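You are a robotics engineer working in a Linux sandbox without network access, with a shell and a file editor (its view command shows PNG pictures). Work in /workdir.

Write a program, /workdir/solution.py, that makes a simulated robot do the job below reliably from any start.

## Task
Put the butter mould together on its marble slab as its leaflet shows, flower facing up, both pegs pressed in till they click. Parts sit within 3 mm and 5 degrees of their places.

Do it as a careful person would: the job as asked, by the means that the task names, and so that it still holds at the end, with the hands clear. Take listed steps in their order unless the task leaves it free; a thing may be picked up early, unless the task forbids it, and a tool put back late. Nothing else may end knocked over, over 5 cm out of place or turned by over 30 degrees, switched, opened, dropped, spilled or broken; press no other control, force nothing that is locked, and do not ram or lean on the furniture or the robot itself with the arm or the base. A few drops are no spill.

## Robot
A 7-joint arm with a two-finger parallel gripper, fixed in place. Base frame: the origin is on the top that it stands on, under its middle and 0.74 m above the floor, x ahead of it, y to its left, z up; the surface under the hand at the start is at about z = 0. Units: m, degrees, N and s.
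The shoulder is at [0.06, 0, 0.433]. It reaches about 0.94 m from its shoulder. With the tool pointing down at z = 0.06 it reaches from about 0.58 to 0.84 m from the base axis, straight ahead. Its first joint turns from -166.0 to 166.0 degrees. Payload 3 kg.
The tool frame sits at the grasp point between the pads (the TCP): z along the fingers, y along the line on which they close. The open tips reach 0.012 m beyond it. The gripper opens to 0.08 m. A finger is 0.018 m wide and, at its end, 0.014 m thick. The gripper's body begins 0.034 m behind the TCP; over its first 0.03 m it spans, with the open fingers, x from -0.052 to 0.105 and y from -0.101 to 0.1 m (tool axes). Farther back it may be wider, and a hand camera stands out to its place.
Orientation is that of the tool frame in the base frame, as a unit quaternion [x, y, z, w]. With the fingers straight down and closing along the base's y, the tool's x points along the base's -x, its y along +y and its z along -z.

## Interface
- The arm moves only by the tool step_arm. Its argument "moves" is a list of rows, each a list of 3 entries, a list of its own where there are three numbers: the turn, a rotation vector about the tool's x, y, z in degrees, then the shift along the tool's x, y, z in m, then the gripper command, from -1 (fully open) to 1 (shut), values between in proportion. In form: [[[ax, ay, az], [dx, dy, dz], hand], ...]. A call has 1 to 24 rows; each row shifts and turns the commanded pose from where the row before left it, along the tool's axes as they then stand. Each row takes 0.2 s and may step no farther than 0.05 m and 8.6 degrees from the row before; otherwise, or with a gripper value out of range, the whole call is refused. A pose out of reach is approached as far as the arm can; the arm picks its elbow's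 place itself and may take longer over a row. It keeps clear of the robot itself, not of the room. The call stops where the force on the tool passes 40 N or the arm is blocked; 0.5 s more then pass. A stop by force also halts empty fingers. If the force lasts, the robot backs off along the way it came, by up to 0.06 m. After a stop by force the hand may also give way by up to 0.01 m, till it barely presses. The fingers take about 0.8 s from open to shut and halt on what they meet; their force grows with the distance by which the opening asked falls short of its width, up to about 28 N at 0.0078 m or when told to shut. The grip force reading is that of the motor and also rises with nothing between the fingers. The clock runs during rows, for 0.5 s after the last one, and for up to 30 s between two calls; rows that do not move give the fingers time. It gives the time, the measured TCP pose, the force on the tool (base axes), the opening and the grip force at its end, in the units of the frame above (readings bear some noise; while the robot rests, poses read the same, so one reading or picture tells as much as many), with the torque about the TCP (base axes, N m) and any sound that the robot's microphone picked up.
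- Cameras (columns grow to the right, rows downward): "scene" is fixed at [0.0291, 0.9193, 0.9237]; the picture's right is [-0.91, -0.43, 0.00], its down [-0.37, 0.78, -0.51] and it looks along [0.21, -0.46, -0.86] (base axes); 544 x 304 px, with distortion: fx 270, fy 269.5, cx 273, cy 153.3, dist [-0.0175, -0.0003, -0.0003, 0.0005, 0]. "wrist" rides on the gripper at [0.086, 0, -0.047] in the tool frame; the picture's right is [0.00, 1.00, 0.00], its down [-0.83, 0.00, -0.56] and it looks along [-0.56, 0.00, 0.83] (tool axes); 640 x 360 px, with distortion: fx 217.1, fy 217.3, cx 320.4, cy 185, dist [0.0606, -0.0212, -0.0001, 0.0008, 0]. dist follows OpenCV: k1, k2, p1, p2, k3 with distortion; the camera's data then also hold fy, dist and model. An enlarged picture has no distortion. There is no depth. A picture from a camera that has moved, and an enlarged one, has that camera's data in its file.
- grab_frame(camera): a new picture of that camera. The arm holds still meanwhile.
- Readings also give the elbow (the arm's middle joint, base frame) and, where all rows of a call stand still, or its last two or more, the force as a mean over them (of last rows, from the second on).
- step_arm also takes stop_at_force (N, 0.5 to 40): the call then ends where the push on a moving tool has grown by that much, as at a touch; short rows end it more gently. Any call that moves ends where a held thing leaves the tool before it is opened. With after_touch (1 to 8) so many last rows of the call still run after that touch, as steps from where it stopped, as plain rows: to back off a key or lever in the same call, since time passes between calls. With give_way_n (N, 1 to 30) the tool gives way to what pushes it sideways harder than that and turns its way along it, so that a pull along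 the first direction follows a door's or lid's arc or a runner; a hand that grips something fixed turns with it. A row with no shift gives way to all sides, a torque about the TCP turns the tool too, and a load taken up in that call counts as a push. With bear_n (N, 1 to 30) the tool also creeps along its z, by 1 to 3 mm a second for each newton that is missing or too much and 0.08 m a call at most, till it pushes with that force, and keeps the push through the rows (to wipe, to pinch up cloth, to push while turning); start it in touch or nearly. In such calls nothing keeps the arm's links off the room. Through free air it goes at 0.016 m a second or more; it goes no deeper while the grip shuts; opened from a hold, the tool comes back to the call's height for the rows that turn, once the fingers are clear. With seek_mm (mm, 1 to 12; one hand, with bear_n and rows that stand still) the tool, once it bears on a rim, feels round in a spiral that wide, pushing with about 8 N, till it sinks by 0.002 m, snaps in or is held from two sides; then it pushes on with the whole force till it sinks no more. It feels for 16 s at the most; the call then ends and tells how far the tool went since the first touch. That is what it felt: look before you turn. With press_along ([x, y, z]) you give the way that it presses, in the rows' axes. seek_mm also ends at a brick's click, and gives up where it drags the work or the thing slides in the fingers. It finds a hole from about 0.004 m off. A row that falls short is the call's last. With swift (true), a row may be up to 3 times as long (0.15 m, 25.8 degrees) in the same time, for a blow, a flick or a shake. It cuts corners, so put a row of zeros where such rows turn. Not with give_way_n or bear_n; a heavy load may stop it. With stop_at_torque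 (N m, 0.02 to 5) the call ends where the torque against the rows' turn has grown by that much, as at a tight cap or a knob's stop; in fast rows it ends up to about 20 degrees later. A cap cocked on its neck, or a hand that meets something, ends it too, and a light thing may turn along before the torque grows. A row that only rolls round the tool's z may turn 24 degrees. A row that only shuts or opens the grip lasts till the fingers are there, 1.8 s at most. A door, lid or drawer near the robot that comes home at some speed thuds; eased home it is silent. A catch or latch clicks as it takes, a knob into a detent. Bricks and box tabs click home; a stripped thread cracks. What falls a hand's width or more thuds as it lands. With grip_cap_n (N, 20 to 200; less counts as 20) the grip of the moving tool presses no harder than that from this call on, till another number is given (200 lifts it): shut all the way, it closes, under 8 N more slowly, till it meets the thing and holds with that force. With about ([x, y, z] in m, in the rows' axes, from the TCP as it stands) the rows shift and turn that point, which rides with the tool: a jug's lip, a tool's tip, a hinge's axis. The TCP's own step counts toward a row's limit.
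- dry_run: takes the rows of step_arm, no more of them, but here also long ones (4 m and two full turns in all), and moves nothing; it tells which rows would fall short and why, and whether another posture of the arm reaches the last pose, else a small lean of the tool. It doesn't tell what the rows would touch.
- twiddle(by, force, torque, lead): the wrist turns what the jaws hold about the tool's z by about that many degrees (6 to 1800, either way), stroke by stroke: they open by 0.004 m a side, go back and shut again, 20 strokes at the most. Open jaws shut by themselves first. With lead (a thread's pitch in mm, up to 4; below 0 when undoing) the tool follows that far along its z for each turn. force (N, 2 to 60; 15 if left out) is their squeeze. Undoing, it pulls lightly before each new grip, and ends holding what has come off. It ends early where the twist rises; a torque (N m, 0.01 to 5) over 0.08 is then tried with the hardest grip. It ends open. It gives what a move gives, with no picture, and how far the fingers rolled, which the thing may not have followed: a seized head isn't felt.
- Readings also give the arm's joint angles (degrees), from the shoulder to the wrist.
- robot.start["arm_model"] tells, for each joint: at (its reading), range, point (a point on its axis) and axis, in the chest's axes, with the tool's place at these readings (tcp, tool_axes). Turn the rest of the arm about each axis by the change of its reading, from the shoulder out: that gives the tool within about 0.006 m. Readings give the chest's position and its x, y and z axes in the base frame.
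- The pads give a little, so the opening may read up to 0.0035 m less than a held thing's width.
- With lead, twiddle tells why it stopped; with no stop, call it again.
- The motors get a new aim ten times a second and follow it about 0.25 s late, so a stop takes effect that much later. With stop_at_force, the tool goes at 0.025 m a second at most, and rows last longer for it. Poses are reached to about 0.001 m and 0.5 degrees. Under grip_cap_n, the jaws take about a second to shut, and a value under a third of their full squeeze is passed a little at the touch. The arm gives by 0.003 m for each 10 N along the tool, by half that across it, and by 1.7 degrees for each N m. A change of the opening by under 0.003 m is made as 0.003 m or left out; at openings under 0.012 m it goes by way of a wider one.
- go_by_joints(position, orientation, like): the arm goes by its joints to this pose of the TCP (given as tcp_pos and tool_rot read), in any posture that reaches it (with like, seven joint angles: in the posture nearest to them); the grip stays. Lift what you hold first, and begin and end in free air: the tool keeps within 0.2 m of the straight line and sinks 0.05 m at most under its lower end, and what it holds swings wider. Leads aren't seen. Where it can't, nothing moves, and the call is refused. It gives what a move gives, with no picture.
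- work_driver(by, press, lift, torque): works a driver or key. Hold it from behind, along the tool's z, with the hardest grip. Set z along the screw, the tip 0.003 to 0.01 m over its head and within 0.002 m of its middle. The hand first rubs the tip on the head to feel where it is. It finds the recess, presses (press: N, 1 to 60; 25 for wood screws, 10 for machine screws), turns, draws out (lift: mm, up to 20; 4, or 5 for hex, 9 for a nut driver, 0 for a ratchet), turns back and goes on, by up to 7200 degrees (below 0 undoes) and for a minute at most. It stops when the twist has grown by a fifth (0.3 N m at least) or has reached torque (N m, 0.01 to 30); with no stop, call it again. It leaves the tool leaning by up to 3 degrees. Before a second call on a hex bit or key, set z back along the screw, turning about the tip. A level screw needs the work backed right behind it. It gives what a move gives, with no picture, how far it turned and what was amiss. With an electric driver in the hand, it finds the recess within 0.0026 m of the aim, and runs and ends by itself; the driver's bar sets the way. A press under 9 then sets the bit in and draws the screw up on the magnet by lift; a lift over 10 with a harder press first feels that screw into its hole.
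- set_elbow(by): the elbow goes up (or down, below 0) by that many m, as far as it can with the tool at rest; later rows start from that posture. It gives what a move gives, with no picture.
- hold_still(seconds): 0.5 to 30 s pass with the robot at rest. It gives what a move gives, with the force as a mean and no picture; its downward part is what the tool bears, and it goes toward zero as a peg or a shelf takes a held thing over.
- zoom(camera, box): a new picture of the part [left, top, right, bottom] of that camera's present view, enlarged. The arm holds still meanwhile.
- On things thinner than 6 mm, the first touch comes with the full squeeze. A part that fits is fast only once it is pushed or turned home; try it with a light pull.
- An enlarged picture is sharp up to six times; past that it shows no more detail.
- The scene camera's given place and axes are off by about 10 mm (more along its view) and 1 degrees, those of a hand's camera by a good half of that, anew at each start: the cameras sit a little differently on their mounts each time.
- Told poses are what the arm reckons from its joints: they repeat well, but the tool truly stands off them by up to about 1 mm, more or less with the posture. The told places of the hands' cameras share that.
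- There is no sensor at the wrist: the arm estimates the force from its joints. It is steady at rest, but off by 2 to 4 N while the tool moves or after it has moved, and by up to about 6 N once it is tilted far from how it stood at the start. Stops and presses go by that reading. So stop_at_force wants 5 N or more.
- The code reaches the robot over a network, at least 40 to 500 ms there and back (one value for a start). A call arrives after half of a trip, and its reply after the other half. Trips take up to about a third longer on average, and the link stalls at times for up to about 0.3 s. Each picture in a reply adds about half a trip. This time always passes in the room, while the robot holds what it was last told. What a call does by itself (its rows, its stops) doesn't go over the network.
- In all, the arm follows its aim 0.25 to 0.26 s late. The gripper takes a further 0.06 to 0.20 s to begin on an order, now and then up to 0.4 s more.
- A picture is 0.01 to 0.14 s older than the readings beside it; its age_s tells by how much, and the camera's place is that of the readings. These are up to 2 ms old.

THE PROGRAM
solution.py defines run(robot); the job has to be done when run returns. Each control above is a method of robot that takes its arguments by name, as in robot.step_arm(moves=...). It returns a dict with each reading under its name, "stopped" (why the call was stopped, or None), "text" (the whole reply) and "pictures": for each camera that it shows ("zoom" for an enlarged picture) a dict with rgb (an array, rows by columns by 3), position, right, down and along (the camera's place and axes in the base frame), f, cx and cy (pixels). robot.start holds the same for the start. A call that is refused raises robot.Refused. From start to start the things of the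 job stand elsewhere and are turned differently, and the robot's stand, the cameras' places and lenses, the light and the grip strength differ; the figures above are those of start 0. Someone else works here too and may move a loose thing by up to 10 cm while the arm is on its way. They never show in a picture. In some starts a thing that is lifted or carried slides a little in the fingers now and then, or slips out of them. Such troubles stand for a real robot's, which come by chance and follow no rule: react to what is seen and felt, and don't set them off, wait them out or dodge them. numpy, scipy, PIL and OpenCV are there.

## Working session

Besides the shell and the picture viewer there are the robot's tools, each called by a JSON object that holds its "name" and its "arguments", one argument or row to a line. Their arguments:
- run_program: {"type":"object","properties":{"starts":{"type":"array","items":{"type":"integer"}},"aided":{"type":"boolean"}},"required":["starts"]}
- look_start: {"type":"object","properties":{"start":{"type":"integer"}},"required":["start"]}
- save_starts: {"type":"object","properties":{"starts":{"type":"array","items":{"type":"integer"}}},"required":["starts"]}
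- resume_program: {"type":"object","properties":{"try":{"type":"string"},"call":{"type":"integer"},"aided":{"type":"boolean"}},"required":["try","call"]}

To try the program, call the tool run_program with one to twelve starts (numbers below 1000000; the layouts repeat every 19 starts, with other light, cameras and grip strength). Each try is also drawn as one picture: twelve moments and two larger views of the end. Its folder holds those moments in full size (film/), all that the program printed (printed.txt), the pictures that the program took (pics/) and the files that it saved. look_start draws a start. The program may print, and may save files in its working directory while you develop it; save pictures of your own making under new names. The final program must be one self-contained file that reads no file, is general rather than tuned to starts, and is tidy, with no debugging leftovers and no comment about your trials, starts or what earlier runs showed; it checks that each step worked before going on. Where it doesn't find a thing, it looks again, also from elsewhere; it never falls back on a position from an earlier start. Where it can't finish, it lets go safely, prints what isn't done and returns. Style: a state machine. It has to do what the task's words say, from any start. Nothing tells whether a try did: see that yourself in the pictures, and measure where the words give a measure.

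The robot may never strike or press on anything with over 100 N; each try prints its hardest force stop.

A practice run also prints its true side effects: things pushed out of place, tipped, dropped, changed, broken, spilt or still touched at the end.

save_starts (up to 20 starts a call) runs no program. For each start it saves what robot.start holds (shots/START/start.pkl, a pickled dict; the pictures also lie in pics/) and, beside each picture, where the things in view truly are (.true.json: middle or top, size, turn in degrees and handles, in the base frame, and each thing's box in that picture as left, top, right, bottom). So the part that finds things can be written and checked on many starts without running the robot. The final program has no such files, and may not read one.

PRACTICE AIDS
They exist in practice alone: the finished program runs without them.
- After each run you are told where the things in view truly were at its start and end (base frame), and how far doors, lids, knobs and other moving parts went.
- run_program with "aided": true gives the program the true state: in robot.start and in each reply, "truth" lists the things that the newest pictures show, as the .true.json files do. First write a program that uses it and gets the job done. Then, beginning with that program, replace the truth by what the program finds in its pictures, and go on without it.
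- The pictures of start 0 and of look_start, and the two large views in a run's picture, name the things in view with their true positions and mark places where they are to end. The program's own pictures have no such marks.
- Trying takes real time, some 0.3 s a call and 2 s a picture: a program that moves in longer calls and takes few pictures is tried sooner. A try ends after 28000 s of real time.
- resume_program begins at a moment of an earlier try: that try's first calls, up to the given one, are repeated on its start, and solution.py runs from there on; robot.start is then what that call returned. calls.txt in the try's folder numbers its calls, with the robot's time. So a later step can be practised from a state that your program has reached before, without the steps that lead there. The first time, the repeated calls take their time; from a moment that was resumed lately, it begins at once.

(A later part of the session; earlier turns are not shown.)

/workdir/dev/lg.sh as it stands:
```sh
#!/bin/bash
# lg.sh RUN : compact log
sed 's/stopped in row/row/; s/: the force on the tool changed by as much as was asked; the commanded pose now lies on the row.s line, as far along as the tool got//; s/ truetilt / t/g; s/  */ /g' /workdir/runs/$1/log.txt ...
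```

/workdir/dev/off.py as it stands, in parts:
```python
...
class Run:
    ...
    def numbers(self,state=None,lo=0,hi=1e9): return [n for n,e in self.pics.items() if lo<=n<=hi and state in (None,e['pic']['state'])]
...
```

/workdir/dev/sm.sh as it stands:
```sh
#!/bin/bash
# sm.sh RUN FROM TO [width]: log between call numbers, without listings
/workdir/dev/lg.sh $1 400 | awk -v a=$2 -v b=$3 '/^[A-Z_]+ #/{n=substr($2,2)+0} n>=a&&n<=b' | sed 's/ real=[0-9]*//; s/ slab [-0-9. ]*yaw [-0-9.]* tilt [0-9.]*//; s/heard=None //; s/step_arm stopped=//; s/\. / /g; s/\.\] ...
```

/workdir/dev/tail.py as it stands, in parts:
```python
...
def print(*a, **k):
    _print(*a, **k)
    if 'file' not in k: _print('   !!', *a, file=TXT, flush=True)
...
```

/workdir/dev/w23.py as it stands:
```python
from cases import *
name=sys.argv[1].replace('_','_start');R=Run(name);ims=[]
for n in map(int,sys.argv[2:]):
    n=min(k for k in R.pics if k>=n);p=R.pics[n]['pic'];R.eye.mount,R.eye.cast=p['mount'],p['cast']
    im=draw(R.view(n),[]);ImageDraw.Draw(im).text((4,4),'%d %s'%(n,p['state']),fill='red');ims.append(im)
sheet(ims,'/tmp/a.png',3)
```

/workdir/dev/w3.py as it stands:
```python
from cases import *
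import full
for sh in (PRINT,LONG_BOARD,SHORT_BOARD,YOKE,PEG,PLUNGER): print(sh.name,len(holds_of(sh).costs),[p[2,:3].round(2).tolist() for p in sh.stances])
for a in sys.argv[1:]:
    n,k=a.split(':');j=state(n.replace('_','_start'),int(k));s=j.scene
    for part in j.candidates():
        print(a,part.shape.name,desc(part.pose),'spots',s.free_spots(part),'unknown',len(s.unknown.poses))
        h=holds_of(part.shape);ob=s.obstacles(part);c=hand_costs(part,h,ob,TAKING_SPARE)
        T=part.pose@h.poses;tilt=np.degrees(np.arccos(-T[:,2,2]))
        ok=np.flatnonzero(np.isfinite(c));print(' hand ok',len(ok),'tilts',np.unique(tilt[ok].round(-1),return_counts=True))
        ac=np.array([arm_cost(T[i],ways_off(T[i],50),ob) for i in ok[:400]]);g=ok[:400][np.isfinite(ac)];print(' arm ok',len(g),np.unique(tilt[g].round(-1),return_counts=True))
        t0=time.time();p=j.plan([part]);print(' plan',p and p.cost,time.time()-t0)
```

```bash
cd /workdir/dev; grep -n '^[A-Z_]* #\|!!\|plan ' ../runs/037_start142/log.txt | sed 's/ real=[0-9]*//; s/  */ /g' | awk -F: '{ $1=""; print }' | grep -v 'RELEASE\|VERIFY\|CHOOSE\|BRING\|GRIP\|INSERT\|ALIGN' | cut -c1-150 | tail -62
```

```text
 APPROACH #76 t=216
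  !! grip  the fingers did not close squarely on the plunger
 SEARCH #84 t=259
  plan flower print cost 5.0 hold [-40. 0. 17.5] tilt 10 w 54 drop 2 seat q [-67. 43. -4. 157. 10. -27. 44.] [ -1. 41. -9. 145. 128. -1. 6.]
 APPROACH #90 t=268
  plan long board cost 1.4 hold [ 0. 0. 66.] tilt 1 w 12 drop 0.0 seat q [ 5. 35. -0. 135. -3. 9. -42.] [-29. 26. -1. 166. -1. -12. -66.]
 APPROACH #117 t=336
  plan long board cost 2.0 hold [ 0. 0. 66.] tilt 20 w 12 drop 0.0 seat q [ 16. 34. -3. 132. -20. 32. -18.] [ -9. 23. -16. 163. -67. 12. 6.]
 APPROACH #145 t=376
  plan short board cost 1.2 hold [ 0. 0. 58.] tilt 10 w 10 drop 0.0 seat q [ 23. 35. -2. 134. -9. 20. -20.] [-29. 24. 12. 162. 14. 3. 20.]
 APPROACH #179 t=422
  plan short board cost 1.8 hold [ 0. 0. 58.] tilt 20 w 10 drop 0.0 seat q [ 19. 30. -5. 145. -24. 23. -12.] [-43. 22. 4. 164. 11. 15. 2.]
 APPROACH #199 t=458
  plan yoke cost 3.1 hold [ 0. 0. 33.] tilt 1 w 18 drop 3.5 seat q [-94. 36. 1. 154. -0. -9. -48.] [-12. 19. -2. 166. -3. -5. 42.]
 APPROACH #219 t=492
  plan yoke cost 9.4 hold [24. -8. 20.] tilt 40 w 16 drop 0.0 rest -63.0 -455.3 53.8 yaw -17.3 tilt 90.0 q [-104. 38. -0. 149. 128. 44. -10.] [-108. 5
 APPROACH #240 t=526
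  !! bring  the part slipped out of the fingers
 SEARCH #252 t=552
  plan yoke cost 9.3 hold [44. 0. 7.] tilt 40 w 18 drop 0.0 rest -183.3 -332.5 53.7 yaw 100.6 tilt 90.0 q [-109. 51. 0. 108. 1. 61. 2.] [-140. 29. 3. 
 APPROACH #259 t=564
 PUT_DOWN #270 t=597
  plan yoke cost 6.0 hold [44. 0. 31.] tilt 70 w 18 drop 5.5 seat q [-117. 54. 8. 98. -33. 97. -190.] [-46. 17. 1. 159. 5. 24. 2.]
 APPROACH #273 t=603
  plan peg cost 3.1 hold [ 0. 0. 97.] tilt 10 w 20.5 drop 11 seat q [-88. 23. 11. 150. 25. 12. 40.] [-29. 15. 18. 163. 37. 8. 34.]
 APPROACH #297 t=641
 INSPECT #319 t=705
 PRESS #325 t=715
  plan peg cost 3.9 hold [ 0. 0. 97.] tilt 30 w 20.5 drop 11 seat q [-87. 31. 1. 129. 10. 49. 8.] [-28. 12. -9. 164. -37. 32. -8.]
 APPROACH #330 t=736
  !! bring  the part slipped out of the fingers
 INSPECT #341 t=762
 SEARCH #347 t=772
 SEARCH #353 t=783
 SEARCH #375 t=828
 SEARCH #381 t=854
 SEARCH #389 t=873
 SEARCH #398 t=896
 SEARCH #407 t=918
 SEARCH #412 t=936
 SEARCH #433 t=971
  !! search  there is no place to look from
 SEARCH #433 t=971
 SEARCH #440 t=997
 SEARCH #461 t=1039
 SEARCH #469 t=1065
 SEARCH #475 t=1084
 SEARCH #480 t=1100
 SEARCH #486 t=1118
 SEARCH #507 t=1160
 SEARCH #514 t=1189
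 SEARCH #520 t=1210
  !! search  there is no place to look from
 SEARCH #520 t=1210
 SEARCH #527 t=1223
 SEARCH #547 t=1266
 SEARCH #553 t=1290
 SEARCH #559 t=1308
  !! search  there is no place to look from
 WIND_UP #559 t=1308
  !! not done  a peg is not in its place
  !! not done  a plunger is not in its place
```

```bash
cd /workdir/dev; ./sm.sh 037_start142 325 382 200 | head -30; cat > x3.py <<'EOF'
from cases import *
name=sys.argv[1].replace('_','_start');R=Run(name);key=sys.argv[2];last=None
for e in R.log:
    if e['n']<int(sys.argv[3]): continue
    t=e['reply'].get('truth') or [];t=t if isinstance(t,list) else t['things']
    s=[(np.round(np.array(x['centre'])*1e3).tolist(),x.get('tilt'),x.get('yaw')) for x in t if key in x['name']]
    if s and s!=last: print(e['n'],e['call'],s);last=s
EOF
python x3.py 037_142 peg 325 | head -30
```

```text
PRESS #325 t=715
 #329 row 24 heard=snap f=[0.7, -0.3, 1.9] tcp=[368.9 -73.5 133.4] w=0.0 q=[ -17 12 1 168 -11 0 -155]
 plan peg cost 3.9 hold [ 0 0 97] tilt 30 w 20.5 drop 11 seat q [-87 31 1 129 10 49 8] [-28 12 -9 164 -37 32 -8]
APPROACH #330 t=736
 peg 106.6 -418.7 7.8 yaw 161.9 tilt 0.9 [err [ 0.7 -1 0.3] 0 t0]
 width 19.1 q [-86 31 -1 130 15 48 8]
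 #341 go_by_joints stopped=the held thing left the tool; the commanded pose is now the measured one heard=thud f=[1.3, 1.3, 0.0] tcp=[ 186.7 -237.5 211.8] w=0.0 q=[-44 -0 -11 157 -14 58 -11]
 #341 posture off [-27.3 -12.5 -6.8 167.6 -26.7 51.4 -19.3] [-43.7 -0.4 -11.4 156.9 -14.5 58.2 -11.1]
 !! bring: the part slipped out of the fingers
INSPECT #341 t=762
 check yoke [-0 0.2 -0 ] 0.5 0.9 167 165 
SEARCH #347 t=772
 plunger 232.4 -321.8 8.1 yaw 44.5 tilt 0.3 [err [ 0.4 -0.1 0.1] -1 t0]
SEARCH #353 t=783
 plunger 232.4 -322.1 8.3 yaw 44.5 tilt 0.7 [err [ 1 -0.2 0.3] -1 t0]
SEARCH #375 t=828
 plunger 232.4 -322.1 8.3 yaw 44.5 tilt 0.7 [err [ 1 -0.2 0.3] -1 t0]
SEARCH #381 t=854
 plunger 232.4 -322.1 8.3 yaw 44.5 tilt 0.7 [err [ 1 -0.2 0.3] -1 t0]
325 zoom [([368.0, -73.0, 81.0], 0, -163.0), ([106.0, -417.0, 60.0], 0, 135.0)]
329 step_arm [([368.0, -73.0, 69.0], 0, -163.0), ([106.0, -417.0, 60.0], 0, 135.0)]
339 step_arm [([368.0, -73.0, 69.0], 0, -163.0), ([106.0, -417.0, 106.0], 0, 135.0)]
340 go_by_joints [([368.0, -73.0, 69.0], 0, -163.0), ([121.0, -273.0, 149.0], 13, 173.0)]
341 go_by_joints [([368.0, -73.0, 69.0], 0, -163.0), ([266.0, -294.0, 28.0], 94, 55.0)]
342 go_by_joints [([368.0, -73.0, 69.0], 0, -163.0), ([266.0, -293.0, 26.0], 90, 49.0)]
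```

View /workdir/runs/037_start142/film.png

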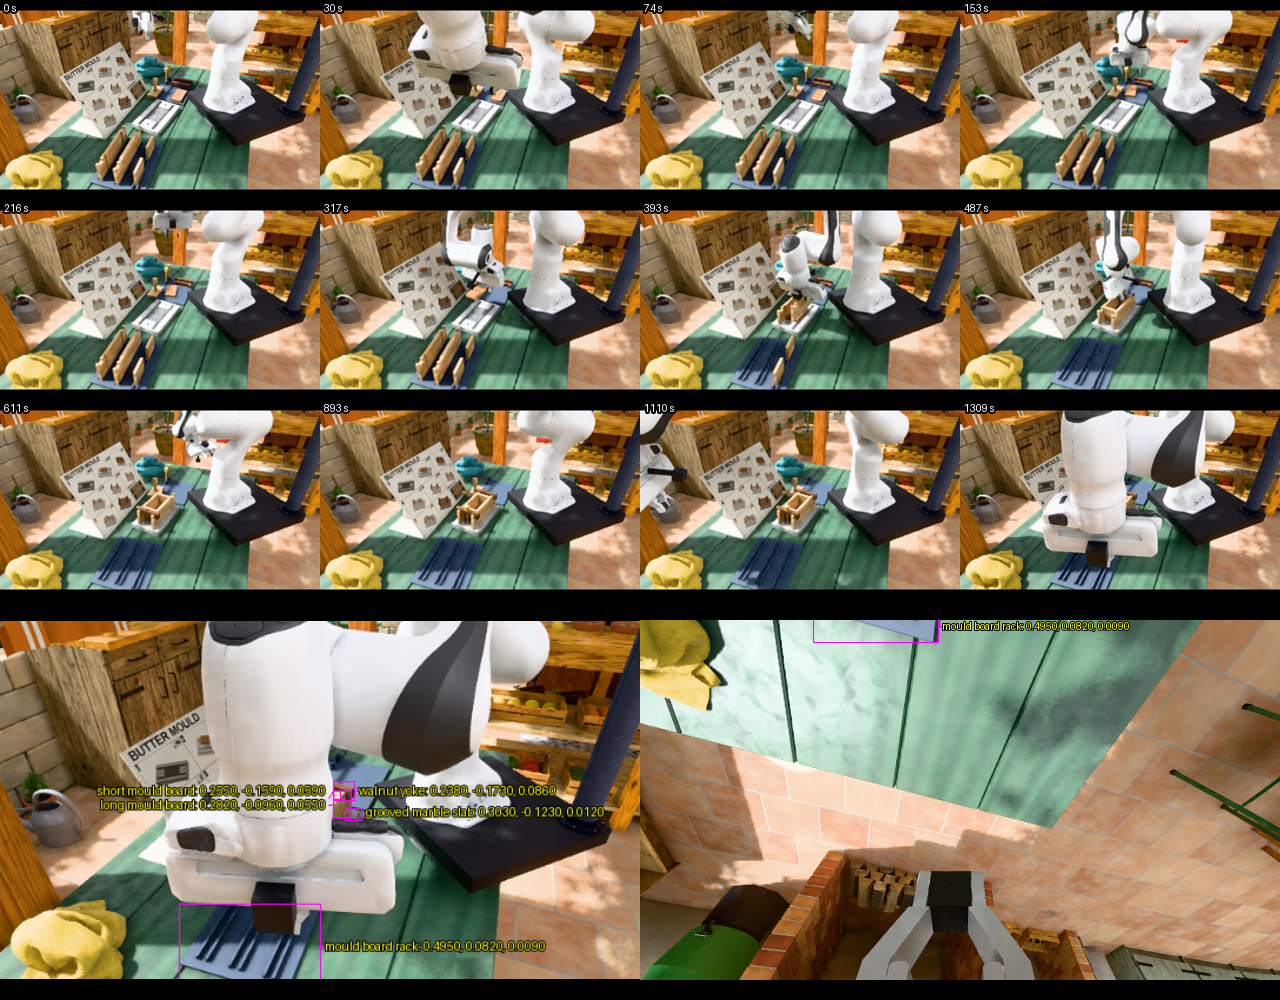

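```bash
cd /workdir/dev; python - <<'EOF'
from cases import *
R=Run('037_start142');print(R.numbers('search',347,410))
EOF
OMP_NUM_THREADS=1 python w23.py 037_142 349 351 353 377 379 381; sed -n 1,140p ../src/d_vision.py
```

```text
[349, 351, 353, 355, 357, 359, 361, 363, 365, 367, 371, 373, 375, 377, 379, 381, 385, 387, 389, 394, 396, 398, 402, 404, 407, 410]


# ------------------------------------------------------------------------------------- pictures

def ramp(values, low, high):
    return np.clip((values - low) / (high - low), 0, 1)


def sampled(image, pixels, method=cv2.INTER_LINEAR):
    """The values of an image at an array of pixel positions."""
    flat = pixels.reshape(-1, 2).astype(np.float32)
    rows = np.concatenate([flat, np.zeros((-len(flat) % 1000 or 1000, 2), np.float32)]).reshape(-1, 1000, 2)
    values = cv2.remap(image, rows, None, method, borderMode=cv2.BORDER_REPLICATE)
    return values.reshape(-1, *image.shape[2:])[:len(flat)].reshape(pixels.shape[:-1] + image.shape[2:])


def hidden(points, lens, bodies):
    """Which points are hidden from the lens by convex bodies, given as stacks of planes."""
    covered = np.zeros(len(points), bool)
    for planes in bodies:
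        at_point = np.moveaxis(planes[..., :3] @ points.T, -1, 0) + planes[..., 3] + .08
        at_lens = planes[..., :3] @ lens + planes[..., 3] + .08
        crossing = at_point / np.where(at_point == at_lens, 1e-9, at_point - at_lens)
        enters = np.where(at_point > 0, np.where(at_lens < 0, crossing, 1), 0).max(-1)
        leaves = np.where(at_lens > 0, np.where(at_point < 0, crossing, 0), 1).min(-1)
        covered |= (enters < leaves).any(1)
    return covered


def octants(normals):
    """Which of eight directions the edges with these normals have in a picture."""
    return np.round(np.degrees(np.arctan2(normals[:, 1], normals[:, 0])) / 22.5).astype(int) % 8


HUES = {'wood': (-58, 50), 'green': (-148, 28), 'blue': (122, 38)}


class Eye:
    """What is learnt about the hand's camera: where it truly sits in its told frame, and its colour cast."""

    def __init__(self):
        self.mount, self.cast = np.eye(4), np.zeros(3, np.float32)

    def calibrate(self, slab, views, others, reaches):
        """Fits the mount together with the slab's pose, and takes the marble as white; tells how well it fits."""
        doubt = np.array([6, 6, .4, .05, .05, 3])
        fit = refine([slab], views, others, shift(*slab.centre), doubt, reaches=reaches, calibrate=True)
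        slab.pose, self.mount = fit.motion @ slab.pose, self.mount @ fit.mount
        rim = carry(slab.pose, grid(np.linspace(-100, 100, 30), both_ways(48, 58), [24]))
        colours = np.concatenate([sampled(view.image, view.project(rim))[view.shows(view.project(rim))] for view in views])
        light = np.log(colours[colours.max(1) <= max(240, np.quantile(colours.max(1), .1))] + 6)
        self.cast = np.median(light - light[:, 1:2], 0).astype(np.float32)
        return fit.support


class View:
    """A picture of the hand's camera; some boxes that ride with the tool are in its way."""

    def __init__(self, picture, in_the_way, eye):
        self.image = cv2.GaussianBlur(picture['rgb'].astype(np.float32), (0, 0), .7)
        self.told, self.eye = camera_pose(picture), eye
        self.tool = self.told @ inverse(CAMERA_IN_TOOL)
        self.focal = np.array([picture['f'], picture.get('fy', picture['f'])])
        self.middle = np.array([picture['cx'], picture['cy']])
        self.distortion = picture.get('dist', np.zeros(5))
        self.size = np.array(self.image.shape[1::-1])
        self.hand = Boxes(self.tool @ in_the_way.poses, in_the_way.halves + 1.5 * X)
        self.spreads, self.taken = {}, np.zeros(self.image.shape[:2], np.uint8)

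    @property
    def camera(self):
        return self.told @ self.eye.mount

    def project(self, points):
        """The pixel positions of points; those outside the field of view land far off the picture."""
        local = carry(inverse(self.camera), points)
        x, y = np.moveaxis(local[..., :2] / np.maximum(local[..., 2:], 1e-3), -1, 0)
        k1, k2, p1, p2, k3 = self.distortion
        r = np.minimum(x * x + y * y, 3.3)
        radial = 1 + r * (k1 + r * (k2 + r * k3))
        bent = np.stack([x * radial + 2 * p1 * x * y + p2 * (r + 2 * x * x),
                         y * radial + 2 * p2 * x * y + p1 * (r + 2 * y * y)], -1)
        return np.where(r[..., None] < 3.3, self.focal * bent + self.middle, -1e4)

    def shows(self, pixels, border=3):
        return ((pixels >= border) & (pixels < self.size - 1 - border)).all(-1)

    def box_round(self, points, tool):
        """The part of such a picture that would show these points with the tool at another pose."""
        pixels = np.clip(self.project(carry(self.tool @ inverse(tool), points)), 0, self.size)
        half = self.size / 2 * np.clip((np.ptp(pixels, axis=0) / self.size).max() + .04, 1 / 6, 1)
        middle = np.clip((pixels.min(0) + pixels.max(0)) / 2, half, self.size - half)
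        return [int(edge) for edge in (*(middle - half), *(middle + half))]

    def sharpness(self, point):
        """Pixels for each mm at a point."""
        return self.focal[0] / np.linalg.norm(point - self.camera[:3, 3])

    def colour(self, kind):
        """How well each pixel fits a kind of surface, from 0 to 1, and how far that can be trusted."""
        light = np.log(self.image + 6) - self.eye.cast
        red, blue = light[..., 0] - light[..., 1], light[..., 2] - light[..., 1]
        chroma, hue = np.hypot(red, blue), np.degrees(np.arctan2(blue, red))
        fits = {name: ramp(chroma, .06, .13) * ramp(np.abs(wrapped(hue - middle)), width + 6, width - 6)
                for name, (middle, width) in HUES.items()}
        fits['white'] = ramp(chroma, .22, .15) * ramp(light[..., 1], 3.4, 3.8)
        glare = ramp(chroma, .14, .08) * ramp(self.image.max(2), 190, 220)
        masked = np.maximum(glare, fits['wood'] * (kind in ('white', 'blue')))
        return fits[kind], self.unblocked * (1 - .9 * masked * (1 - fits[kind]))

    def clear_of(self, boxes):
        """Which pixels show none of these boxes."""
        free = np.ones(self.image.shape[:2], np.float32)
        for pose, half in zip(boxes.poses, boxes.halves):
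            pixels = self.project(carry(pose, (half + 1) * grid(*[np.linspace(-1, 1, 5)] * 3)))
            pixels = pixels[pixels[:, 0] > -1e4].astype(np.int32)
            if len(pixels):
                cv2.fillConvexPoly(free, cv2.convexHull(pixels), 0)
        return free

    @cached_property
    def unblocked(self):
        return self.clear_of(self.hand)

    @property
    def ground(self):
        """For each pixel of an enlarged picture, the point at the table's height that it shows."""
        slopes = (np.dstack(np.meshgrid(*map(np.arange, self.size))) - self.middle) / self.focal
        rays = slopes @ self.camera[:3, :2].T + self.camera[:3, 2]
        return self.camera[:3, 3] - rays * self.camera[2, 3] / np.minimum(rays[..., 2:], -1e-3)

    def beyond(self, known):
        """The same picture, but edges that these things account for no longer count; each octant has a bit for that."""
        view = copy(self)
        points, normals, _ = self.outline(known, [], 1)
        marks, (columns, rows) = np.zeros((8, *self.taken.shape), np.uint8), self.project(points).round().astype(int).T
        marks[(octants(normals) + [[-1], [0], [1]]) % 8, rows, columns] = 1
        view.taken = self.taken | sum(cv2.dilate(layer, np.ones((5, 5))) << bit for bit, layer in enumerate(marks))
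        return view
```

View /tmp/a.png

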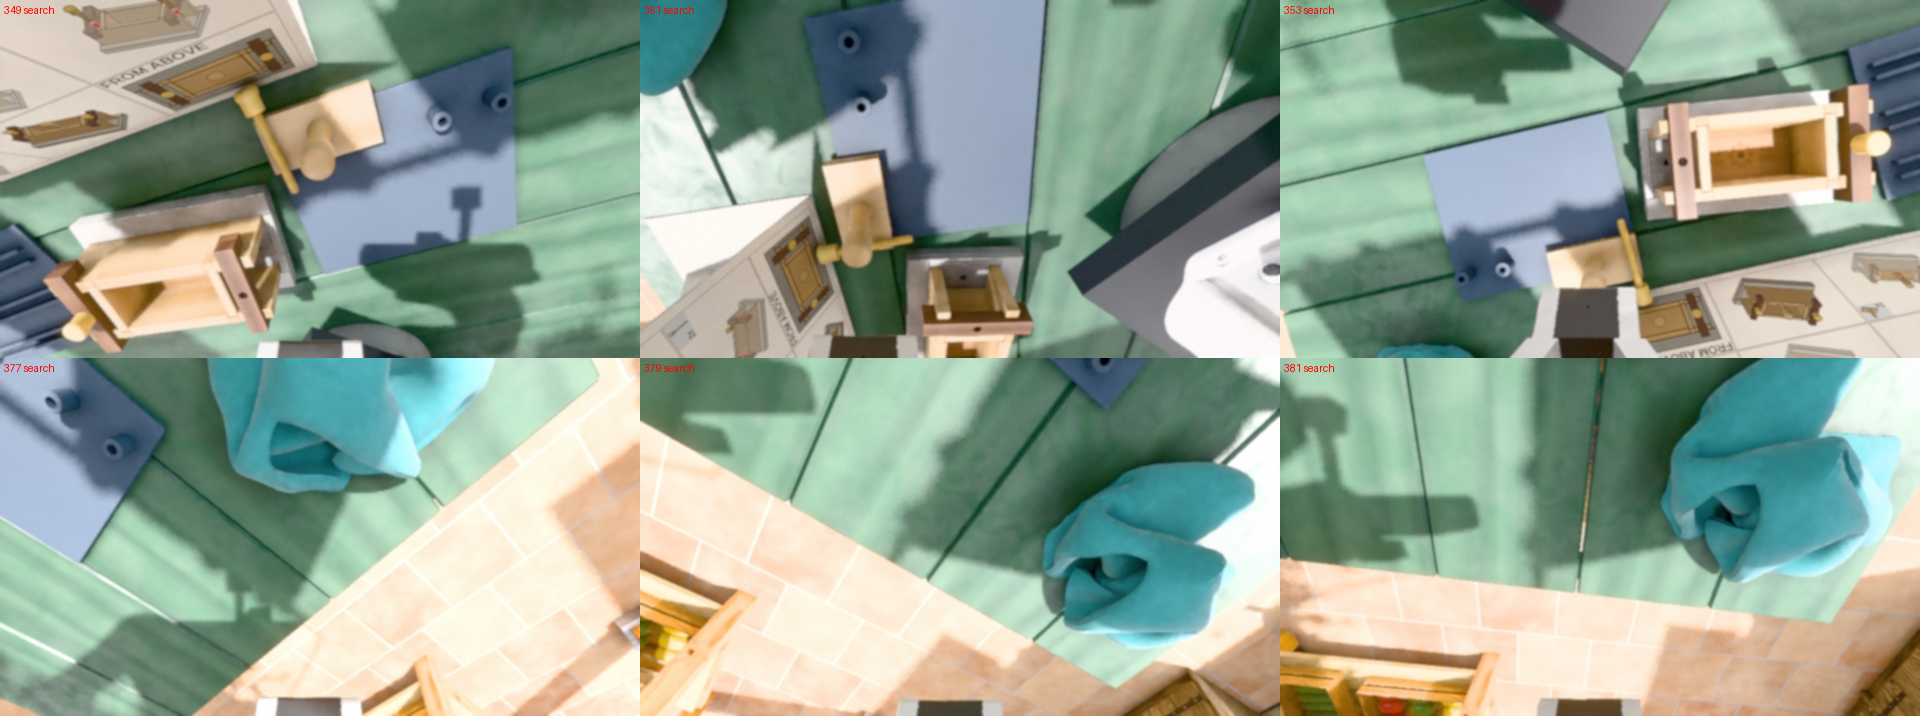

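```bash
cd /workdir/dev; ./sm.sh 037_start114 100 310 190 | grep -v "^ \(yoke\|peg\|plunger\|check\|#.* sup\)" | head -90
```

```text
SEARCH #101 t=239
 long board 299.6 734.9 17.1 yaw 82.9 tilt 55.2 [err [-0.2 1.7 0.3] -0 t55]
 long board 355.2 745.7 8.1 yaw -96.9 tilt 0.1 [err [0.2 1.6 0.1] 0 t0]
 short board 234.3 815.8 77.4 yaw -97.1 tilt 178.5 [err [-3.8 2.7 -0.6] -0 t9]
 short board 215.1 706.8 7.9 yaw 83.4 tilt 4.1 [err [-7.4 2.5 -1.2] 0 t9]
 plan long board cost 0.8 hold [ 0 0 66] tilt 10 w 12 drop 0.0 seat q [ 64 75 7 53 -6 42 -194] [ 51 38 8 131 -19 2 -188]
APPROACH #124 t=306
 long board 355.4 745.6 7.4 yaw -96.9 tilt 0.3 [err [ 0.3 1.5 -0.6] 0 t0]
 width 12.0 q [ 62 75 10 54 -10 42 -192]
ALIGN #135 t=354
INSERT #143 t=361
 ends [-0 0.6 0.5] q [ 50 38 9 131 -22 2 -186]
MAKE_ROOM #147 t=368
 plan long board cost 0.0 hold [ 0.2 -16.3 49.5] tilt 0 w 0 drop 0.0 rest 294.0 690.2 17.1 yaw 82.9 tilt 55.2 q [75 75 -1 54 1 52 14] [73 64 0 75 -1 41 14]
APPROACH #147 t=368
 long board 299.5 734.5 16.4 yaw 82.9 tilt 55.4 [err [-0.4 1.4 -0.4] -0 t55]
DRAG #152 t=381
 #154 row 5 f=[-0.9, 0.3, 2.2] tcp=[268.2 738 68.3] w=0.0 q=[75 73 -1 55 2 52 14]
SEARCH #156 t=388
 long board 299.2 727.5 18.2 yaw 82.8 tilt 58.0 [err [-0.6 1.4 -0.2] -0 t58]
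 short board 216.4 705.2 76.9 yaw 83.0 tilt 168.1 [err [-0.4 1.9 -1.4] -0 t12]
 short board 231.7 814.3 77.3 yaw -97.2 tilt 175.2 [err [-2.4 1.8 -1.5] -0 t10]
MAKE_ROOM #163 t=398
 plan long board cost 0.0 hold [ 4.6 -18.7 49.1] tilt 20 w 0 drop 0.0 rest 304.9 772.2 18.2 yaw 82.8 tilt 58.0 q [74 65 -0 79 2 15 -2] [74 74 1 61 -1 25 0]
APPROACH #163 t=398
 long board 299.2 727.8 17.4 yaw 82.7 tilt 58.0 [err [-0.7 1.8 -0.9] -0 t58]
DRAG #166 t=432
 #168 row 7 f=[0.0, -1.5, 2.3] tcp=[267.7 735.1 68 ] w=0.0 q=[73 64 1 80 -2 16 0]
SEARCH #170 t=439
 long board 299.7 736.9 17.6 yaw 83.0 tilt 58.6 [err [-0.3 1.9 -0.1] 0 t59]
 short board 229.1 816.6 78.0 yaw -98.1 tilt 173.4 [err [-3 3.3 -0.7] -1 t13]
 short board 214.9 706.9 77.7 yaw 82.9 tilt 167.4 [err [-0.5 1.5 -1.5] -0 t13]
MAKE_ROOM #176 t=447
 plan long board cost 0.0 hold [ 6.8 -18.2 48.1] tilt 10 w 0 drop 0.0 rest 294.3 692.3 17.6 yaw 83.0 tilt 58.6 q [ 74 70 1 65 -1 35 -180] [ 74 62 -0 82 1 26 -182]
APPROACH #176 t=447
 long board 299.7 736.5 16.8 yaw 83.0 tilt 58.4 [err [-0.3 1.5 -0.7] -0 t59]
DRAG #179 t=481
 #181 row 7 f=[-0.9, -0.8, 2.2] tcp=[268.3 746.9 65.3] w=0.0 q=[ 73 69 2 66 -3 35 -179]
SEARCH #183 t=488
 long board 298.3 727.7 18.1 yaw 83.0 tilt 61.0 [err [-0.6 1.7 -0 ] -0 t61]
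 short board 211.0 705.6 78.1 yaw 83.1 tilt 164.6 [err [ 0.2 2.2 -0.6] 0 t16]
 short board 225.5 814.9 78.7 yaw -97.6 tilt 172.7 [err [-4 2.3 -1 ] -1 t15]
MAKE_ROOM #189 t=497
 plan long board cost 0.0 hold [-39.8 -16.9 47.5] tilt 0 w 0 drop 0.0 rest 303.8 772.3 18.1 yaw 83.0 tilt 61.0 q [ 74 63 0 76 -0 41 -76] [ 75 74 -1 55 1 51 -76]
APPROACH #189 t=497
 long board 298.3 726.9 17.7 yaw 83.0 tilt 61.3 [err [-0.7 1 -0.6] -0 t61]
DRAG #192 t=531
 #194 row 6 f=[-1.0, -0.8, 2.3] tcp=[259.6 690.6 63.4] w=0.0 q=[ 73 62 2 77 -3 41 -74]
SEARCH #196 t=538
 long board 299.1 734.7 18.6 yaw 83.1 tilt 64.9 [err [-0.9 2 0.2] 0 t65]
 short board 204.4 707.3 77.4 yaw 82.9 tilt 159.5 [err [-0.4 2.1 -1.4] -0 t22]
 short board 217.8 816.4 78.0 yaw -97.2 tilt 158.6 [err [ 0.6 1.5 -0.6] -0 t22]
MAKE_ROOM #202 t=546
 plan long board cost 0.0 hold [ 0 -17.1 46.2] tilt 0 w 0 drop 0.0 rest 293.7 690.0 18.6 yaw 83.1 tilt 64.9 q [74 75 1 53 -1 52 90] [75 64 -1 75 2 41 88]
APPROACH #202 t=546
 long board 299.4 734.2 17.9 yaw 83.1 tilt 64.9 [err [-0.7 1.4 -0.6] 0 t65]
DRAG #205 t=579
 #207 row 8 f=[-1.2, -0.7, 1.1] tcp=[264.4 737.2 58.6] w=0.0 q=[74 74 1 55 -1 51 90]
SEARCH #209 t=587
 long board 297.6 718.5 20.5 yaw 83.2 tilt 74.6 [err [-0.7 1.9 -0.2] 0 t75]
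 short board 166.0 711.4 4.8 yaw -96.4 tilt 69.2 [err [0.5 1.7 1.2] -0 t110]
 short board 245.0 812.8 28.3 yaw 83.5 tilt 108.6 [err [0.1 1.8 0.1] 1 t109]
 plan long board cost 11.4 hold [ 0 -12 39] tilt 15 w 78 drop 0.0 rest 12.1 349.5 100.0 yaw 147.2 tilt 90.0 q [ 70 75 3 55 15 54 -22] [ 83 63 1 94 29 110 12]
APPROACH #215 t=596
 long board 297.0 718.4 20.1 yaw 83.1 tilt 74.9 [err [-1.3 1.9 -0.8] 0 t75]
 width 77.5 q [ 71 75 0 55 18 54 -23]
PUT_DOWN #225 t=642
 #226 row 12 f=[0.1, 2.6, 6.4] tcp=[-14.9 379.8 100 ] w=77.5 q=[ 82 63 3 94 28 110 13]
 plan long board cost 4.1 hold [ 0 0 66] tilt 70 w 12 drop 0.0 seat q [ 116 51 2 106 -28 92 -190] [ 63 39 2 138 -17 -17 -182]
APPROACH #228 t=648
 #231 go_by_joints REFUSED it found no way there; nothing moved [ 105 52 6 86 -12 110 -123] [ 119 54 3 93 -26 101 -192]
 long board 12.9 349.8 100.3 yaw -9.1 tilt 90.2 [err [ 0.8 -0.6 0.1] 113 t90]
 width 12.0 q [ 100 53 20 105 -39 98 -182]
 #240 posture off [ 59.6 31.1 5.5 141.8 -18.9 -12.1 -181.1] [ 61.2 31.2 2.3 141.3 -27.4 -12.7 -173.6]
ALIGN #241 t=668
INSERT #252 t=679
 #253 row 5 f=[-0.5, -0.9, 0.2] tcp=[228.2 480.9 85.4] w=12.0 q=[ 66 39 -2 138 -26 -18 -174]
 ends [-0.3 -0.6 0.5] q [ 66 39 -2 138 -26 -17 -173]
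 plan short board cost 3.2 hold [ 0 -9 35] tilt 19 w 63 drop 0.0 rest 40.0 490.0 0.0 yaw -87.7 tilt 0.0 q [ 73 70 4 68 21 47 -114] [111 49 -4 116 -62 53 -20]
APPROACH #257 t=687
 short board 164.5 710.9 4.1 yaw -96.4 tilt 70.4 [err [-0.7 1.3 -0.2] -0 t110]
 width 62.3 q [ 70 71 8 68 17 47 -113]
PUT_DOWN #270 t=709
 #271 row 12 f=[-1.0, 2.0, 2.5] tcp=[ 30.3 489.2 38.2] w=62.3 q=[109 48 -2 116 -63 54 -20]
 plan short board cost 0.6 hold [ 0 0 58] tilt 0 w 10 drop 0.0 seat q [ 92 38 0 133 0 10 -180] [ 70 42 -1 117 1 22 74]
APPROACH #273 t=715
 short board 39.2 490.3 1.1 yaw -87.9 tilt 0.6 [err [0.2 1.6 1.1] 0 t180]
 width 9.9 q [ 90 38 2 132 -8 10 -174]
 #284 go_by_joints stopped=the held thing left the tool; the commanded pose is now the measured one heard=thud f=[-1.0, 0.9, 0.9] tcp=[149.5 576.9 166.7] w=0.0 q=[ 81 30 0 122 -12 26 -35]
 #284 posture off [ 69.9 28.3 -1 120.8 0.8 30.9 74.2] [ 81.4 29.8 0 121.7 -12.2 25.5 -35.3]
```

```bash
cd /workdir/dev; ./sm.sh 037_start114 284 310 190 | grep -v "^ \(yoke\|peg\|plunger\|check\|#.* sup\)" | head -30; ./sm.sh 037_start114 30 101 190 | grep -v "^ \(yoke\|peg\|plunger\|check\|#.* sup\)" | head -50; OMP_NUM_THREADS=1 python w3.py 037_114:291 | tail -n +7
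```

```text
INSPECT #284 t=735
SEARCH #290 t=744
 short board 245.0 812.8 28.3 yaw 83.5 tilt 108.6 [err [1.1 0.8 1.1] 1 t110]
MAKE_ROOM #296 t=757
 !! make_room: there is no way to take the short board
SEARCH #296 t=757
 short board 243.3 813.0 28.8 yaw 83.3 tilt 110.0 [err [-0.3 1.1 0.8] 0 t110]
MAKE_ROOM #303 t=798
 !! make_room: there is no way to take the short board
WIND_UP #303 t=798
 !! not done: a short board is not in its place
 !! not done: a short board is not in its place
 !! not done: a yoke is not in its place
 !! not done: a yoke is not in its place
 !! not done: a peg is not in its place
 !! not done: a peg is not in its place
 !! not done: a plunger is not in its place
cost {'go_by_joints': [103, 840, 384], 'grab_frame': [25, 71, 0], 'zoom': [72, 166, 0], 'step_arm': [88, 951, 413], 'dry_run': [14, 13, 0]}
SEARCH #35 t=86
 flower print 259.9 278.3 8.0 yaw 90.0 tilt 1.5 [err [ 0.1 1.3 -0 ] -0 t0]
 long board 296.5 752.6 7.9 yaw 83.1 tilt 0.3 [err [ 0.2 1.5 -0.1] 0 t0]
 long board 355.9 745.4 7.9 yaw -97.0 tilt 0.2 [err [-0.2 1.4 -0.1] 0 t0]
 short board 232.4 705.2 8.1 yaw 82.7 tilt 2.0 [err [1.2 1.2 0.1] -0 t0]
 short board 245.7 814.6 8.6 yaw 82.8 tilt 2.1 [err [1.4 1.5 0.6] -0 t0]
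 plan flower print cost 2.3 hold [40 0 17.5] tilt 10 w 54 drop 2 seat q [ 63 38 -5 145 -9 7 -22] [ 70 48 -1 111 -4 31 -12]
APPROACH #43 t=118
 flower print 259.7 277.9 7.7 yaw 89.9 tilt 0.3 [err [-0.3 0.9 -0.3] -0 t0]
 width 53.4 q [ 66 38 -6 145 -10 6 -20]
ALIGN #54 t=153
INSERT #67 t=165
 ends [-0.7 -1 -0.1] q [ 68 48 1 111 -6 31 -11]
 plan long board cost 0.4 hold [ 0 0 66] tilt 10 w 12 drop 0.0 seat q [ 72 71 1 61 1 38 -12] [ 67 36 4 136 6 -2 -20]
APPROACH #71 t=171
 long board 296.0 752.1 8.0 yaw 83.0 tilt 0.2 [err [-0.1 1.2 -0 ] -0 t0]
 width 11.7 q [ 71 70 2 62 -0 38 -11]
 #79 row 3: the held thing left the tool; the commanded pose is now the measured one f=[-0.4, -1.1, 0.1] tcp=[295 751.8 119.4] w=0.0 q=[ 71 64 2 66 -1 40 -11]
 !! bring: the part slipped out of the fingers
SEARCH #79 t=184
 long board 355.3 745.2 7.6 yaw -97.0 tilt 0.3 [err [-0.5 1.1 -0.4] -0 t0]
 long board 296.5 754.3 7.9 yaw 83.1 tilt 0.3 [err [ 0.3 1.3 -0.1] 0 t0]
 short board 229.0 705.6 8.3 yaw 83.1 tilt 0.7 [err [-0.6 1.4 0.3] 0 t0]
 short board 242.4 814.4 8.8 yaw 82.9 tilt 0.7 [err [-0.2 1.2 0.8] -0 t0]
 plan long board cost 0.4 hold [ 0 0 66] tilt 10 w 12 drop 0.0 seat q [ 72 71 1 60 1 39 -12] [ 67 36 4 136 6 -2 -20]
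APPROACH #86 t=195
 long board 296.5 753.8 7.7 yaw 83.0 tilt 0.3 [err [ 0.3 0.9 -0.3] 0 t0]
 width 12.0 q [ 71 72 2 60 -1 39 -11]
 #94 go_by_joints stopped=the held thing left the tool; the commanded pose is now the measured one f=[-0.1, 0.0, 1.4] tcp=[301.8 732.2 149.1] w=0.0 q=[ 71 59 1 71 1 44 -11]
 !! bring: the part slipped out of the fingers
SEARCH #94 t=229
 long board 355.4 745.4 8.0 yaw -96.9 tilt 0.2 [err [ 0.2 1.4 -0 ] 0 t0]
 long board 299.5 734.7 17.4 yaw 82.9 tilt 55.3 [err [-0.3 1.6 0.5] -0 t55]
 short board 229.5 705.4 9.1 yaw 82.8 tilt 8.3 [err [-0.6 1.6 -0.3] -0 t9]
SEARCH #101 t=239
 long board 299.6 734.9 17.1 yaw 82.9 tilt 55.2 [err [-0.2 1.7 0.3] -0 t55]
 long board 355.2 745.7 8.1 yaw -96.9 tilt 0.1 [err [0.2 1.6 0.1] 0 t0]
 short board 234.3 815.8 77.4 yaw -97.1 tilt 178.5 [err [-3.8 2.7 -0.6] -0 t9]
 short board 215.1 706.8 7.9 yaw 83.4 tilt 4.1 [err [-7.4 2.5 -1.2] 0 t9]
037_114:291 short board 245.0 812.8 28.3 yaw 83.5 tilt 108.6 spots [array([ 40, 490,   0]), array([  0, 630,   0]), array([500, 210,   0])] unknown 34
 hand ok 133 tilts (array([ 0., 10., 20., 30., 40., 50., 60.]), array([18, 34, 31, 23, 14,  9,  4]))
 arm ok 0 (array([], dtype=float64), array([], dtype=int64))
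 plan None 1.9219906330108643
```

```bash
cd /workdir; sed -n '/kinematics/,$p' src/a_base.py; cat src/e_route.py
```

```text
# ----------------------------------------------------------------------------------- kinematics

SHOULDER = np.array([60., 0., 433.])
UPPER_ARM = np.array([82.5, 0., 316.])
FOREARM = np.array([-82.5, 0., 384.])
WRIST_TO_TCP = np.array([-88., 0., 207.])
JOINTS = (SHOULDER, 2), (0 * Z, 1), (0 * Z, 2), (UPPER_ARM, 1), (FOREARM, 2), (0 * Z, 1), (WRIST_TO_TCP, 2)
JOINT_LOW = np.array([-164., -99., -164., 30., -164., -33., -209.])
JOINT_HIGH = np.array([164., 99., 164., 174., 164., 179., 119.])

# Points of the robot that it keeps away from its own column and shoulder.
FOREARM_KNOBS = np.array([(0., 0., 0.), (0., 80., 0.), (0., 60., -110.), (0., 0., -230.)])
HAND_KNOBS = np.array([(0., 77., -65.), (0., -73., -65.), (83., 0., -55.), (0., 0., -65.)])
NECK_KNOBS = grid([0], [0], (-100, -140, -180, -215))
GLIDE_STEP = 15.


def azimuth(position):
    return heading(np.asarray(position)[:2] - SHOULDER[:2])


def turns(axis, angles):
    """A stack of rotation matrices about the y (1) or z (2) axis."""
    c, s = np.cos(np.radians(angles)), np.sin(np.radians(angles))
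    i, j = (axis + 1) % 3, (axis + 2) % 3
    stack = np.zeros(np.shape(angles) + (3, 3))
    stack[..., axis, axis] = 1
    stack[..., i, i], stack[..., i, j], stack[..., j, i], stack[..., j, j] = c, -s, s, c
    return stack


def link_frames(joints):
    """The poses of the seven links for rows of joint angles; the last three are forearm, wrist and tool."""
    frames = [np.eye(4)]
    for (offset, axis), angles in zip(JOINTS, joints.T):
        step = np.tile(shift(*offset), (len(joints), 1, 1))
        step[:, :3, :3] = turns(axis, angles)
        frames.append(frames[-1] @ step)
    return frames[1:]


def awkwardness(joints):
    """For rows of joint angles, how near the arm is to its limits and to itself: under 1 is easy."""
    _, shoulder, _, elbow, forearm, _, tool = (shift(*-SHOULDER) @ frames for frames in link_frames(joints))
    room = np.minimum(joints - JOINT_LOW, JOINT_HIGH - joints) / [20, 20, 20, 10, 20, 15, 20]
    elbow_out = np.abs((elbow[:, :3, 3] * unit(np.cross(forearm[:, :3, 3], Z))).sum(1))
    hand, neck = carry(tool, HAND_KNOBS), carry(tool, NECK_KNOBS)
    axle = shoulder[:, None, :3, 1]
    neck -= axle * np.clip((neck * axle).sum(2, keepdims=True), -70, 70)
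    column = np.interp(hand[..., 2], (-210, -150), (132, 116))
    gaps = np.column_stack([np.linalg.norm(carry(forearm, FOREARM_KNOBS)[..., :2], axis=2).min(1) - 120,
                            (np.linalg.norm(hand[..., :2], axis=2) - column).min(1) * 3,
                            np.linalg.norm(neck, axis=2).min(1) - 135])
    cost = (2 * np.clip(1 - room, 0, None) ** 2).sum(1) + (1.5 * np.clip(1 - gaps / 30, 0, None) ** 2).sum(1)
    cost += (elbow_out / 130) ** 2 + (joints[:, 2] / 55) ** 2 + (joints[:, 4] / 125) ** 2
    return np.where((room.min(1) > .15) & (gaps.min(1) > 0) & (elbow_out < 220) & (elbow[:, 2, 3] > 0), cost, np.inf)


def postures(pose):
    """Sets of joint angles that reach a tool pose and how awkward they are, the easiest first."""
    q7, flipped = grid(np.arange(JOINT_LOW[6] + 3, JOINT_HIGH[6] - 2, 2.), (0, 1)).T
    wrist = pose[:3, :3] @ turns(2, -q7)
    span = pose[:3, 3] - wrist @ WRIST_TO_TCP - SHOULDER
    a, b = np.linalg.norm(UPPER_ARM), np.linalg.norm(FOREARM)
    bend = ((span ** 2).sum(1) - a * a - b * b) / (2 * a * b)
    q4 = np.degrees(np.arccos(np.clip(bend, -1, 1)) + math.acos(UPPER_ARM @ FOREARM / (a * b)))
    from_forearm = turns(1, -q4) @ UPPER_ARM + FOREARM
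    from_wrist = np.einsum('nji,nj->ni', wrist, span)
    sine = -from_wrist[:, 1] / from_forearm[:, 0]
    q5 = np.degrees(np.arcsin(np.clip(sine, -1, 1)))
    q5 = np.where(flipped, wrapped(180 - q5), q5)
    q6 = wrapped(np.degrees(np.arctan2(from_forearm[:, 0] * np.cos(np.radians(q5)), from_forearm[:, 2])
                            - np.arctan2(from_wrist[:, 0], from_wrist[:, 2])))
    upper = wrist @ turns(1, -q6) @ turns(2, -q5) @ turns(1, -q4)
    side = np.sign(upper[:, 0, 2] * span[:, 0] + upper[:, 1, 2] * span[:, 1])
    q1 = np.degrees(np.arctan2(side * upper[:, 1, 2], side * upper[:, 0, 2]))
    q2 = side * np.degrees(np.arccos(np.clip(upper[:, 2, 2], -1, 1)))
    q3 = np.degrees(np.arctan2(side * upper[:, 2, 1], -side * upper[:, 2, 0]))
    joints = np.stack([q1, q2, q3, q4, q5, q6, q7], 1)[(np.abs(bend) < 1) & (np.abs(sine) < 1)]
    costs = awkwardness(joints)
    order = costs.argsort()[:np.isfinite(costs).sum()]
    return joints[order], costs[order]


def glide(joints, way):
    """From rows of joint angles, the postures that follow as the tool is shifted straight by a vector.

    The robot turns its joints as little as it can. With each posture comes its awkwardness, which here
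    includes joints that have to race, as that makes the tool stray from its line.
    """
    count = max(1, round(np.linalg.norm(way) / GLIDE_STEP))
    step = np.append(way, [0, 0, 0]) / 1e3 / count

    def rates(joints):
        frames = link_frames(joints)
        axes = np.stack([frame[:, :3, axis] for frame, (_, axis) in zip(frames, JOINTS)], 1)
        levers = np.stack([(frames[-1] - frame)[:, :3, 3] for frame in frames], 1) / 1e3
        return np.degrees(np.linalg.pinv(np.concatenate([np.cross(axes, levers), axes], 2).transpose(0, 2, 1)) @ step)

    path = [joints]
    for _ in range(count):
        path.append(path[-1] + rates(path[-1] + rates(path[-1]) / 2))
    pace = np.linalg.norm(np.diff(path, axis=0), axis=2) / max(np.linalg.norm(way) / count, 1)
    costs = awkwardness(np.concatenate(path[1:])).reshape(pace.shape) + np.where(pace < 2.5, (pace / .75) ** 2, np.inf)
    return np.array(path[1:]), costs


def posture(pose, ways=()):
    """The easiest joint angles for a tool pose, those at the ends of some straight ways from it, and their cost."""
    joints, costs = postures(pose)
    if not len(joints):
        return None, np.inf
    choice = np.unique(np.geomspace(1, len(joints), 14).astype(int)) - 1
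    glides = [glide(joints[choice], way) for way in ways]
    costs = np.max([costs[choice], *(on_the_way.max(0) for _, on_the_way in glides)], 0)
    return np.array([joints[choice], *(path[-1] for path, _ in glides)])[:, costs.argmin()], costs.min()


# --------------------------------------------------------------------------------------- routes

MARGIN = 20.
EASY_LOW, EASY_HIGH = np.array([(-150, -40, -40, 45, -140, 0, -195), (150, 80, 40, 167, 140, 140, 105)])


def arm_clearance(joints, hand, obstacles):
    links = zip((FOREARM_BOXES, WRIST_BOXES, hand), link_frames(joints)[-3:])
    return np.min([boxes.clearance(frames, obstacles) for boxes, frames in links], 0)


def lifted(pose, joints, hand, obstacles, room):
    """The lowest pose straight above this one at which the hand has so much room, with its posture."""
    path, costs = glide(joints[None], 11 * GLIDE_STEP * Z)
    easy = np.isfinite(costs[:, 0]) | np.isinf(awkwardness(joints[None]))
    path = [joints, *path[:easy.cumprod().sum(), 0]]
    rises = GLIDE_STEP * np.arange(len(path))
    poses = np.array([shift(z=rise) @ pose for rise in rises])
    best = (hand.clearance(poses, obstacles, room + 1) - rises / 20).argmax()
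    return poses[best], path[best]


def hops(corners, strides):
    """The postures on the way through some, such that no joint turns by more than its stride at a time."""
    return np.concatenate([np.linspace(a, b, 1 + math.ceil((np.abs(b - a) / strides).max()))[1:]
                           for a, b in itertools.pairwise(corners)])


def postures_above(joints, low, high, random):
    """Postures near a given one, within limits, that raise the hand by various heights without swinging it much."""
    tool, chosen = link_frames(joints[None])[-1][0], [joints]
    for rise in range(25, 250, 25):
        tries = np.clip(chosen[-1] + random.normal(0, 4, (500, 7)), low, high)
        tools = link_frames(tries)[-1]
        misses = (np.linalg.norm(tools[:, :3, 3] - tool[:3, 3] - rise * Z, axis=1) + .2 * np.abs(tries - joints).sum(1)
                  + 50 * np.linalg.norm(tools[:, :3, :3] - tool[:3, :3], axis=(1, 2)))
        chosen.append(tries[misses.argmin()])
    return np.array(chosen)


def route(first, last, hand, obstacles, random):
    """The postures of a short, low and clear way from one posture of the arm to another.

    It is the shortest path through postures strewn round the direct way. A leg is checked only when it is
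    needed, and the postures at the ends of a blocked leg become less attractive.
    """
    ends = np.array([first, last])
    tips, at_ends = link_frames(ends)[-1][:, :3, 3], arm_clearance(ends, hand, obstacles)
    least = np.minimum(at_ends - 1.5, at_ends * .45)

    def clear(joints):
        away = np.linalg.norm(link_frames(joints)[-1][:, None, :3, 3] - tips, axis=2)
        return arm_clearance(joints, hand, obstacles) >= np.minimum(MARGIN, (least + .1 * away).min(1))

    @cache
    def passable(a, b):
        return clear(hops(nodes[[a, b]], 2.5)).all()

    low, high = np.minimum(EASY_LOW, ends.min(0)), np.maximum(EASY_HIGH, ends.max(0))
    above = [postures_above(end, low, high, random) for end in ends]
    shares = random.uniform(0, 1, (160, 1))
    strewn = (1 - shares) * random.choice(above[0], 160) + shares * random.choice(above[1], 160)
    strewn += random.uniform(0, 1.5, (160, 1)) * random.normal((0, -8, 0, 0, 0, 0, 0), (10, 12, 5, 14, 10, 14, 14), (160, 7))
    strewn = np.concatenate([above[0][1:], above[1][1:], np.clip(strewn, low, high)])
    nodes = np.concatenate([ends, strewn[clear(strewn)]])
    heights = link_frames(nodes)[-1][:, 2, 3]
    costs = np.linalg.norm((nodes[:, None] - nodes) * (1, 1.5, 1, 1.5, .7, .7, .5), axis=2)
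    costs += 12 + (heights[:, None] + heights) / 25
    for _ in range(400):
        before, way = dijkstra(costs, indices=1, return_predecessors=True)[1], [0]
        while before[way[-1]] >= 0:
            way.append(before[way[-1]])
        if way[-1] != 1:
            break
        blocked = [(a, b) for a, b in itertools.pairwise(way) if not passable(min(a, b), max(a, b))]
        if not blocked:
            return hops(nodes[way], (60, 45, 60, 45, 70, 70, 150))
        for a, b in blocked:
            costs[a, b] = costs[b, a] = np.inf
            costs[[a, b]] += 12 * (np.array([[a], [b]]) > 1)
    raise NoWay('there is no clear way for the arm')


def viewpoints(target, distances, joints, hand, obstacles, random):
    """Poses from which the hand's camera sees a place from different sides, one for each distance.

    Close to the robot there are few, so there the camera may also aim beyond the place.
    """
    outward, reach = towards(azimuth(target)), np.linalg.norm((target - SHOULDER)[:2])
    aims = [target + beyond * outward for beyond in (0, 80, 160) if not beyond or reach + beyond < 410]
    chosen, sights = [], []
    for distance in distances:
        poses = []
        for aim, yaw, pitch in itertools.product(aims, np.arange(0, 360, 30) + random.uniform(0, 30), (0, 15, 30)):
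            camera = hand_pose((0, 0, 0), yaw, pitch) @ CAMERA_IN_TOOL
            if (target - aim) @ camera[:3, 1] < 10:
                poses.append(hand_pose(aim - distance * camera[:3, 2] - camera[:3, 3], yaw, pitch))
        choices = []
        for pose, room in zip(poses, hand.clearance(np.array(poses), obstacles, 40)):
            there, cost = posture(pose) if room >= 40 else (None, np.inf)
            if cost < 2.5 and arm_clearance(there, hand, obstacles)[0] > MARGIN:
                sight = np.append(unit(target - (pose @ CAMERA_IN_TOOL)[:3, 3]), .35 * pose[:3, 1])
                novelty = min((np.linalg.norm(sight - other) for other in sights), default=0)
                merit = min(novelty, .8) - .2 * cost - np.abs(there - joints).max() / 500 + random.uniform(0, .1)
                choices.append((merit, there, pose, sight))
        if choices:
            _, joints, pose, sight = max(choices, key=lambda choice: choice[0])
            chosen.append(pose)
            sights.append(sight)
    return chosen
```

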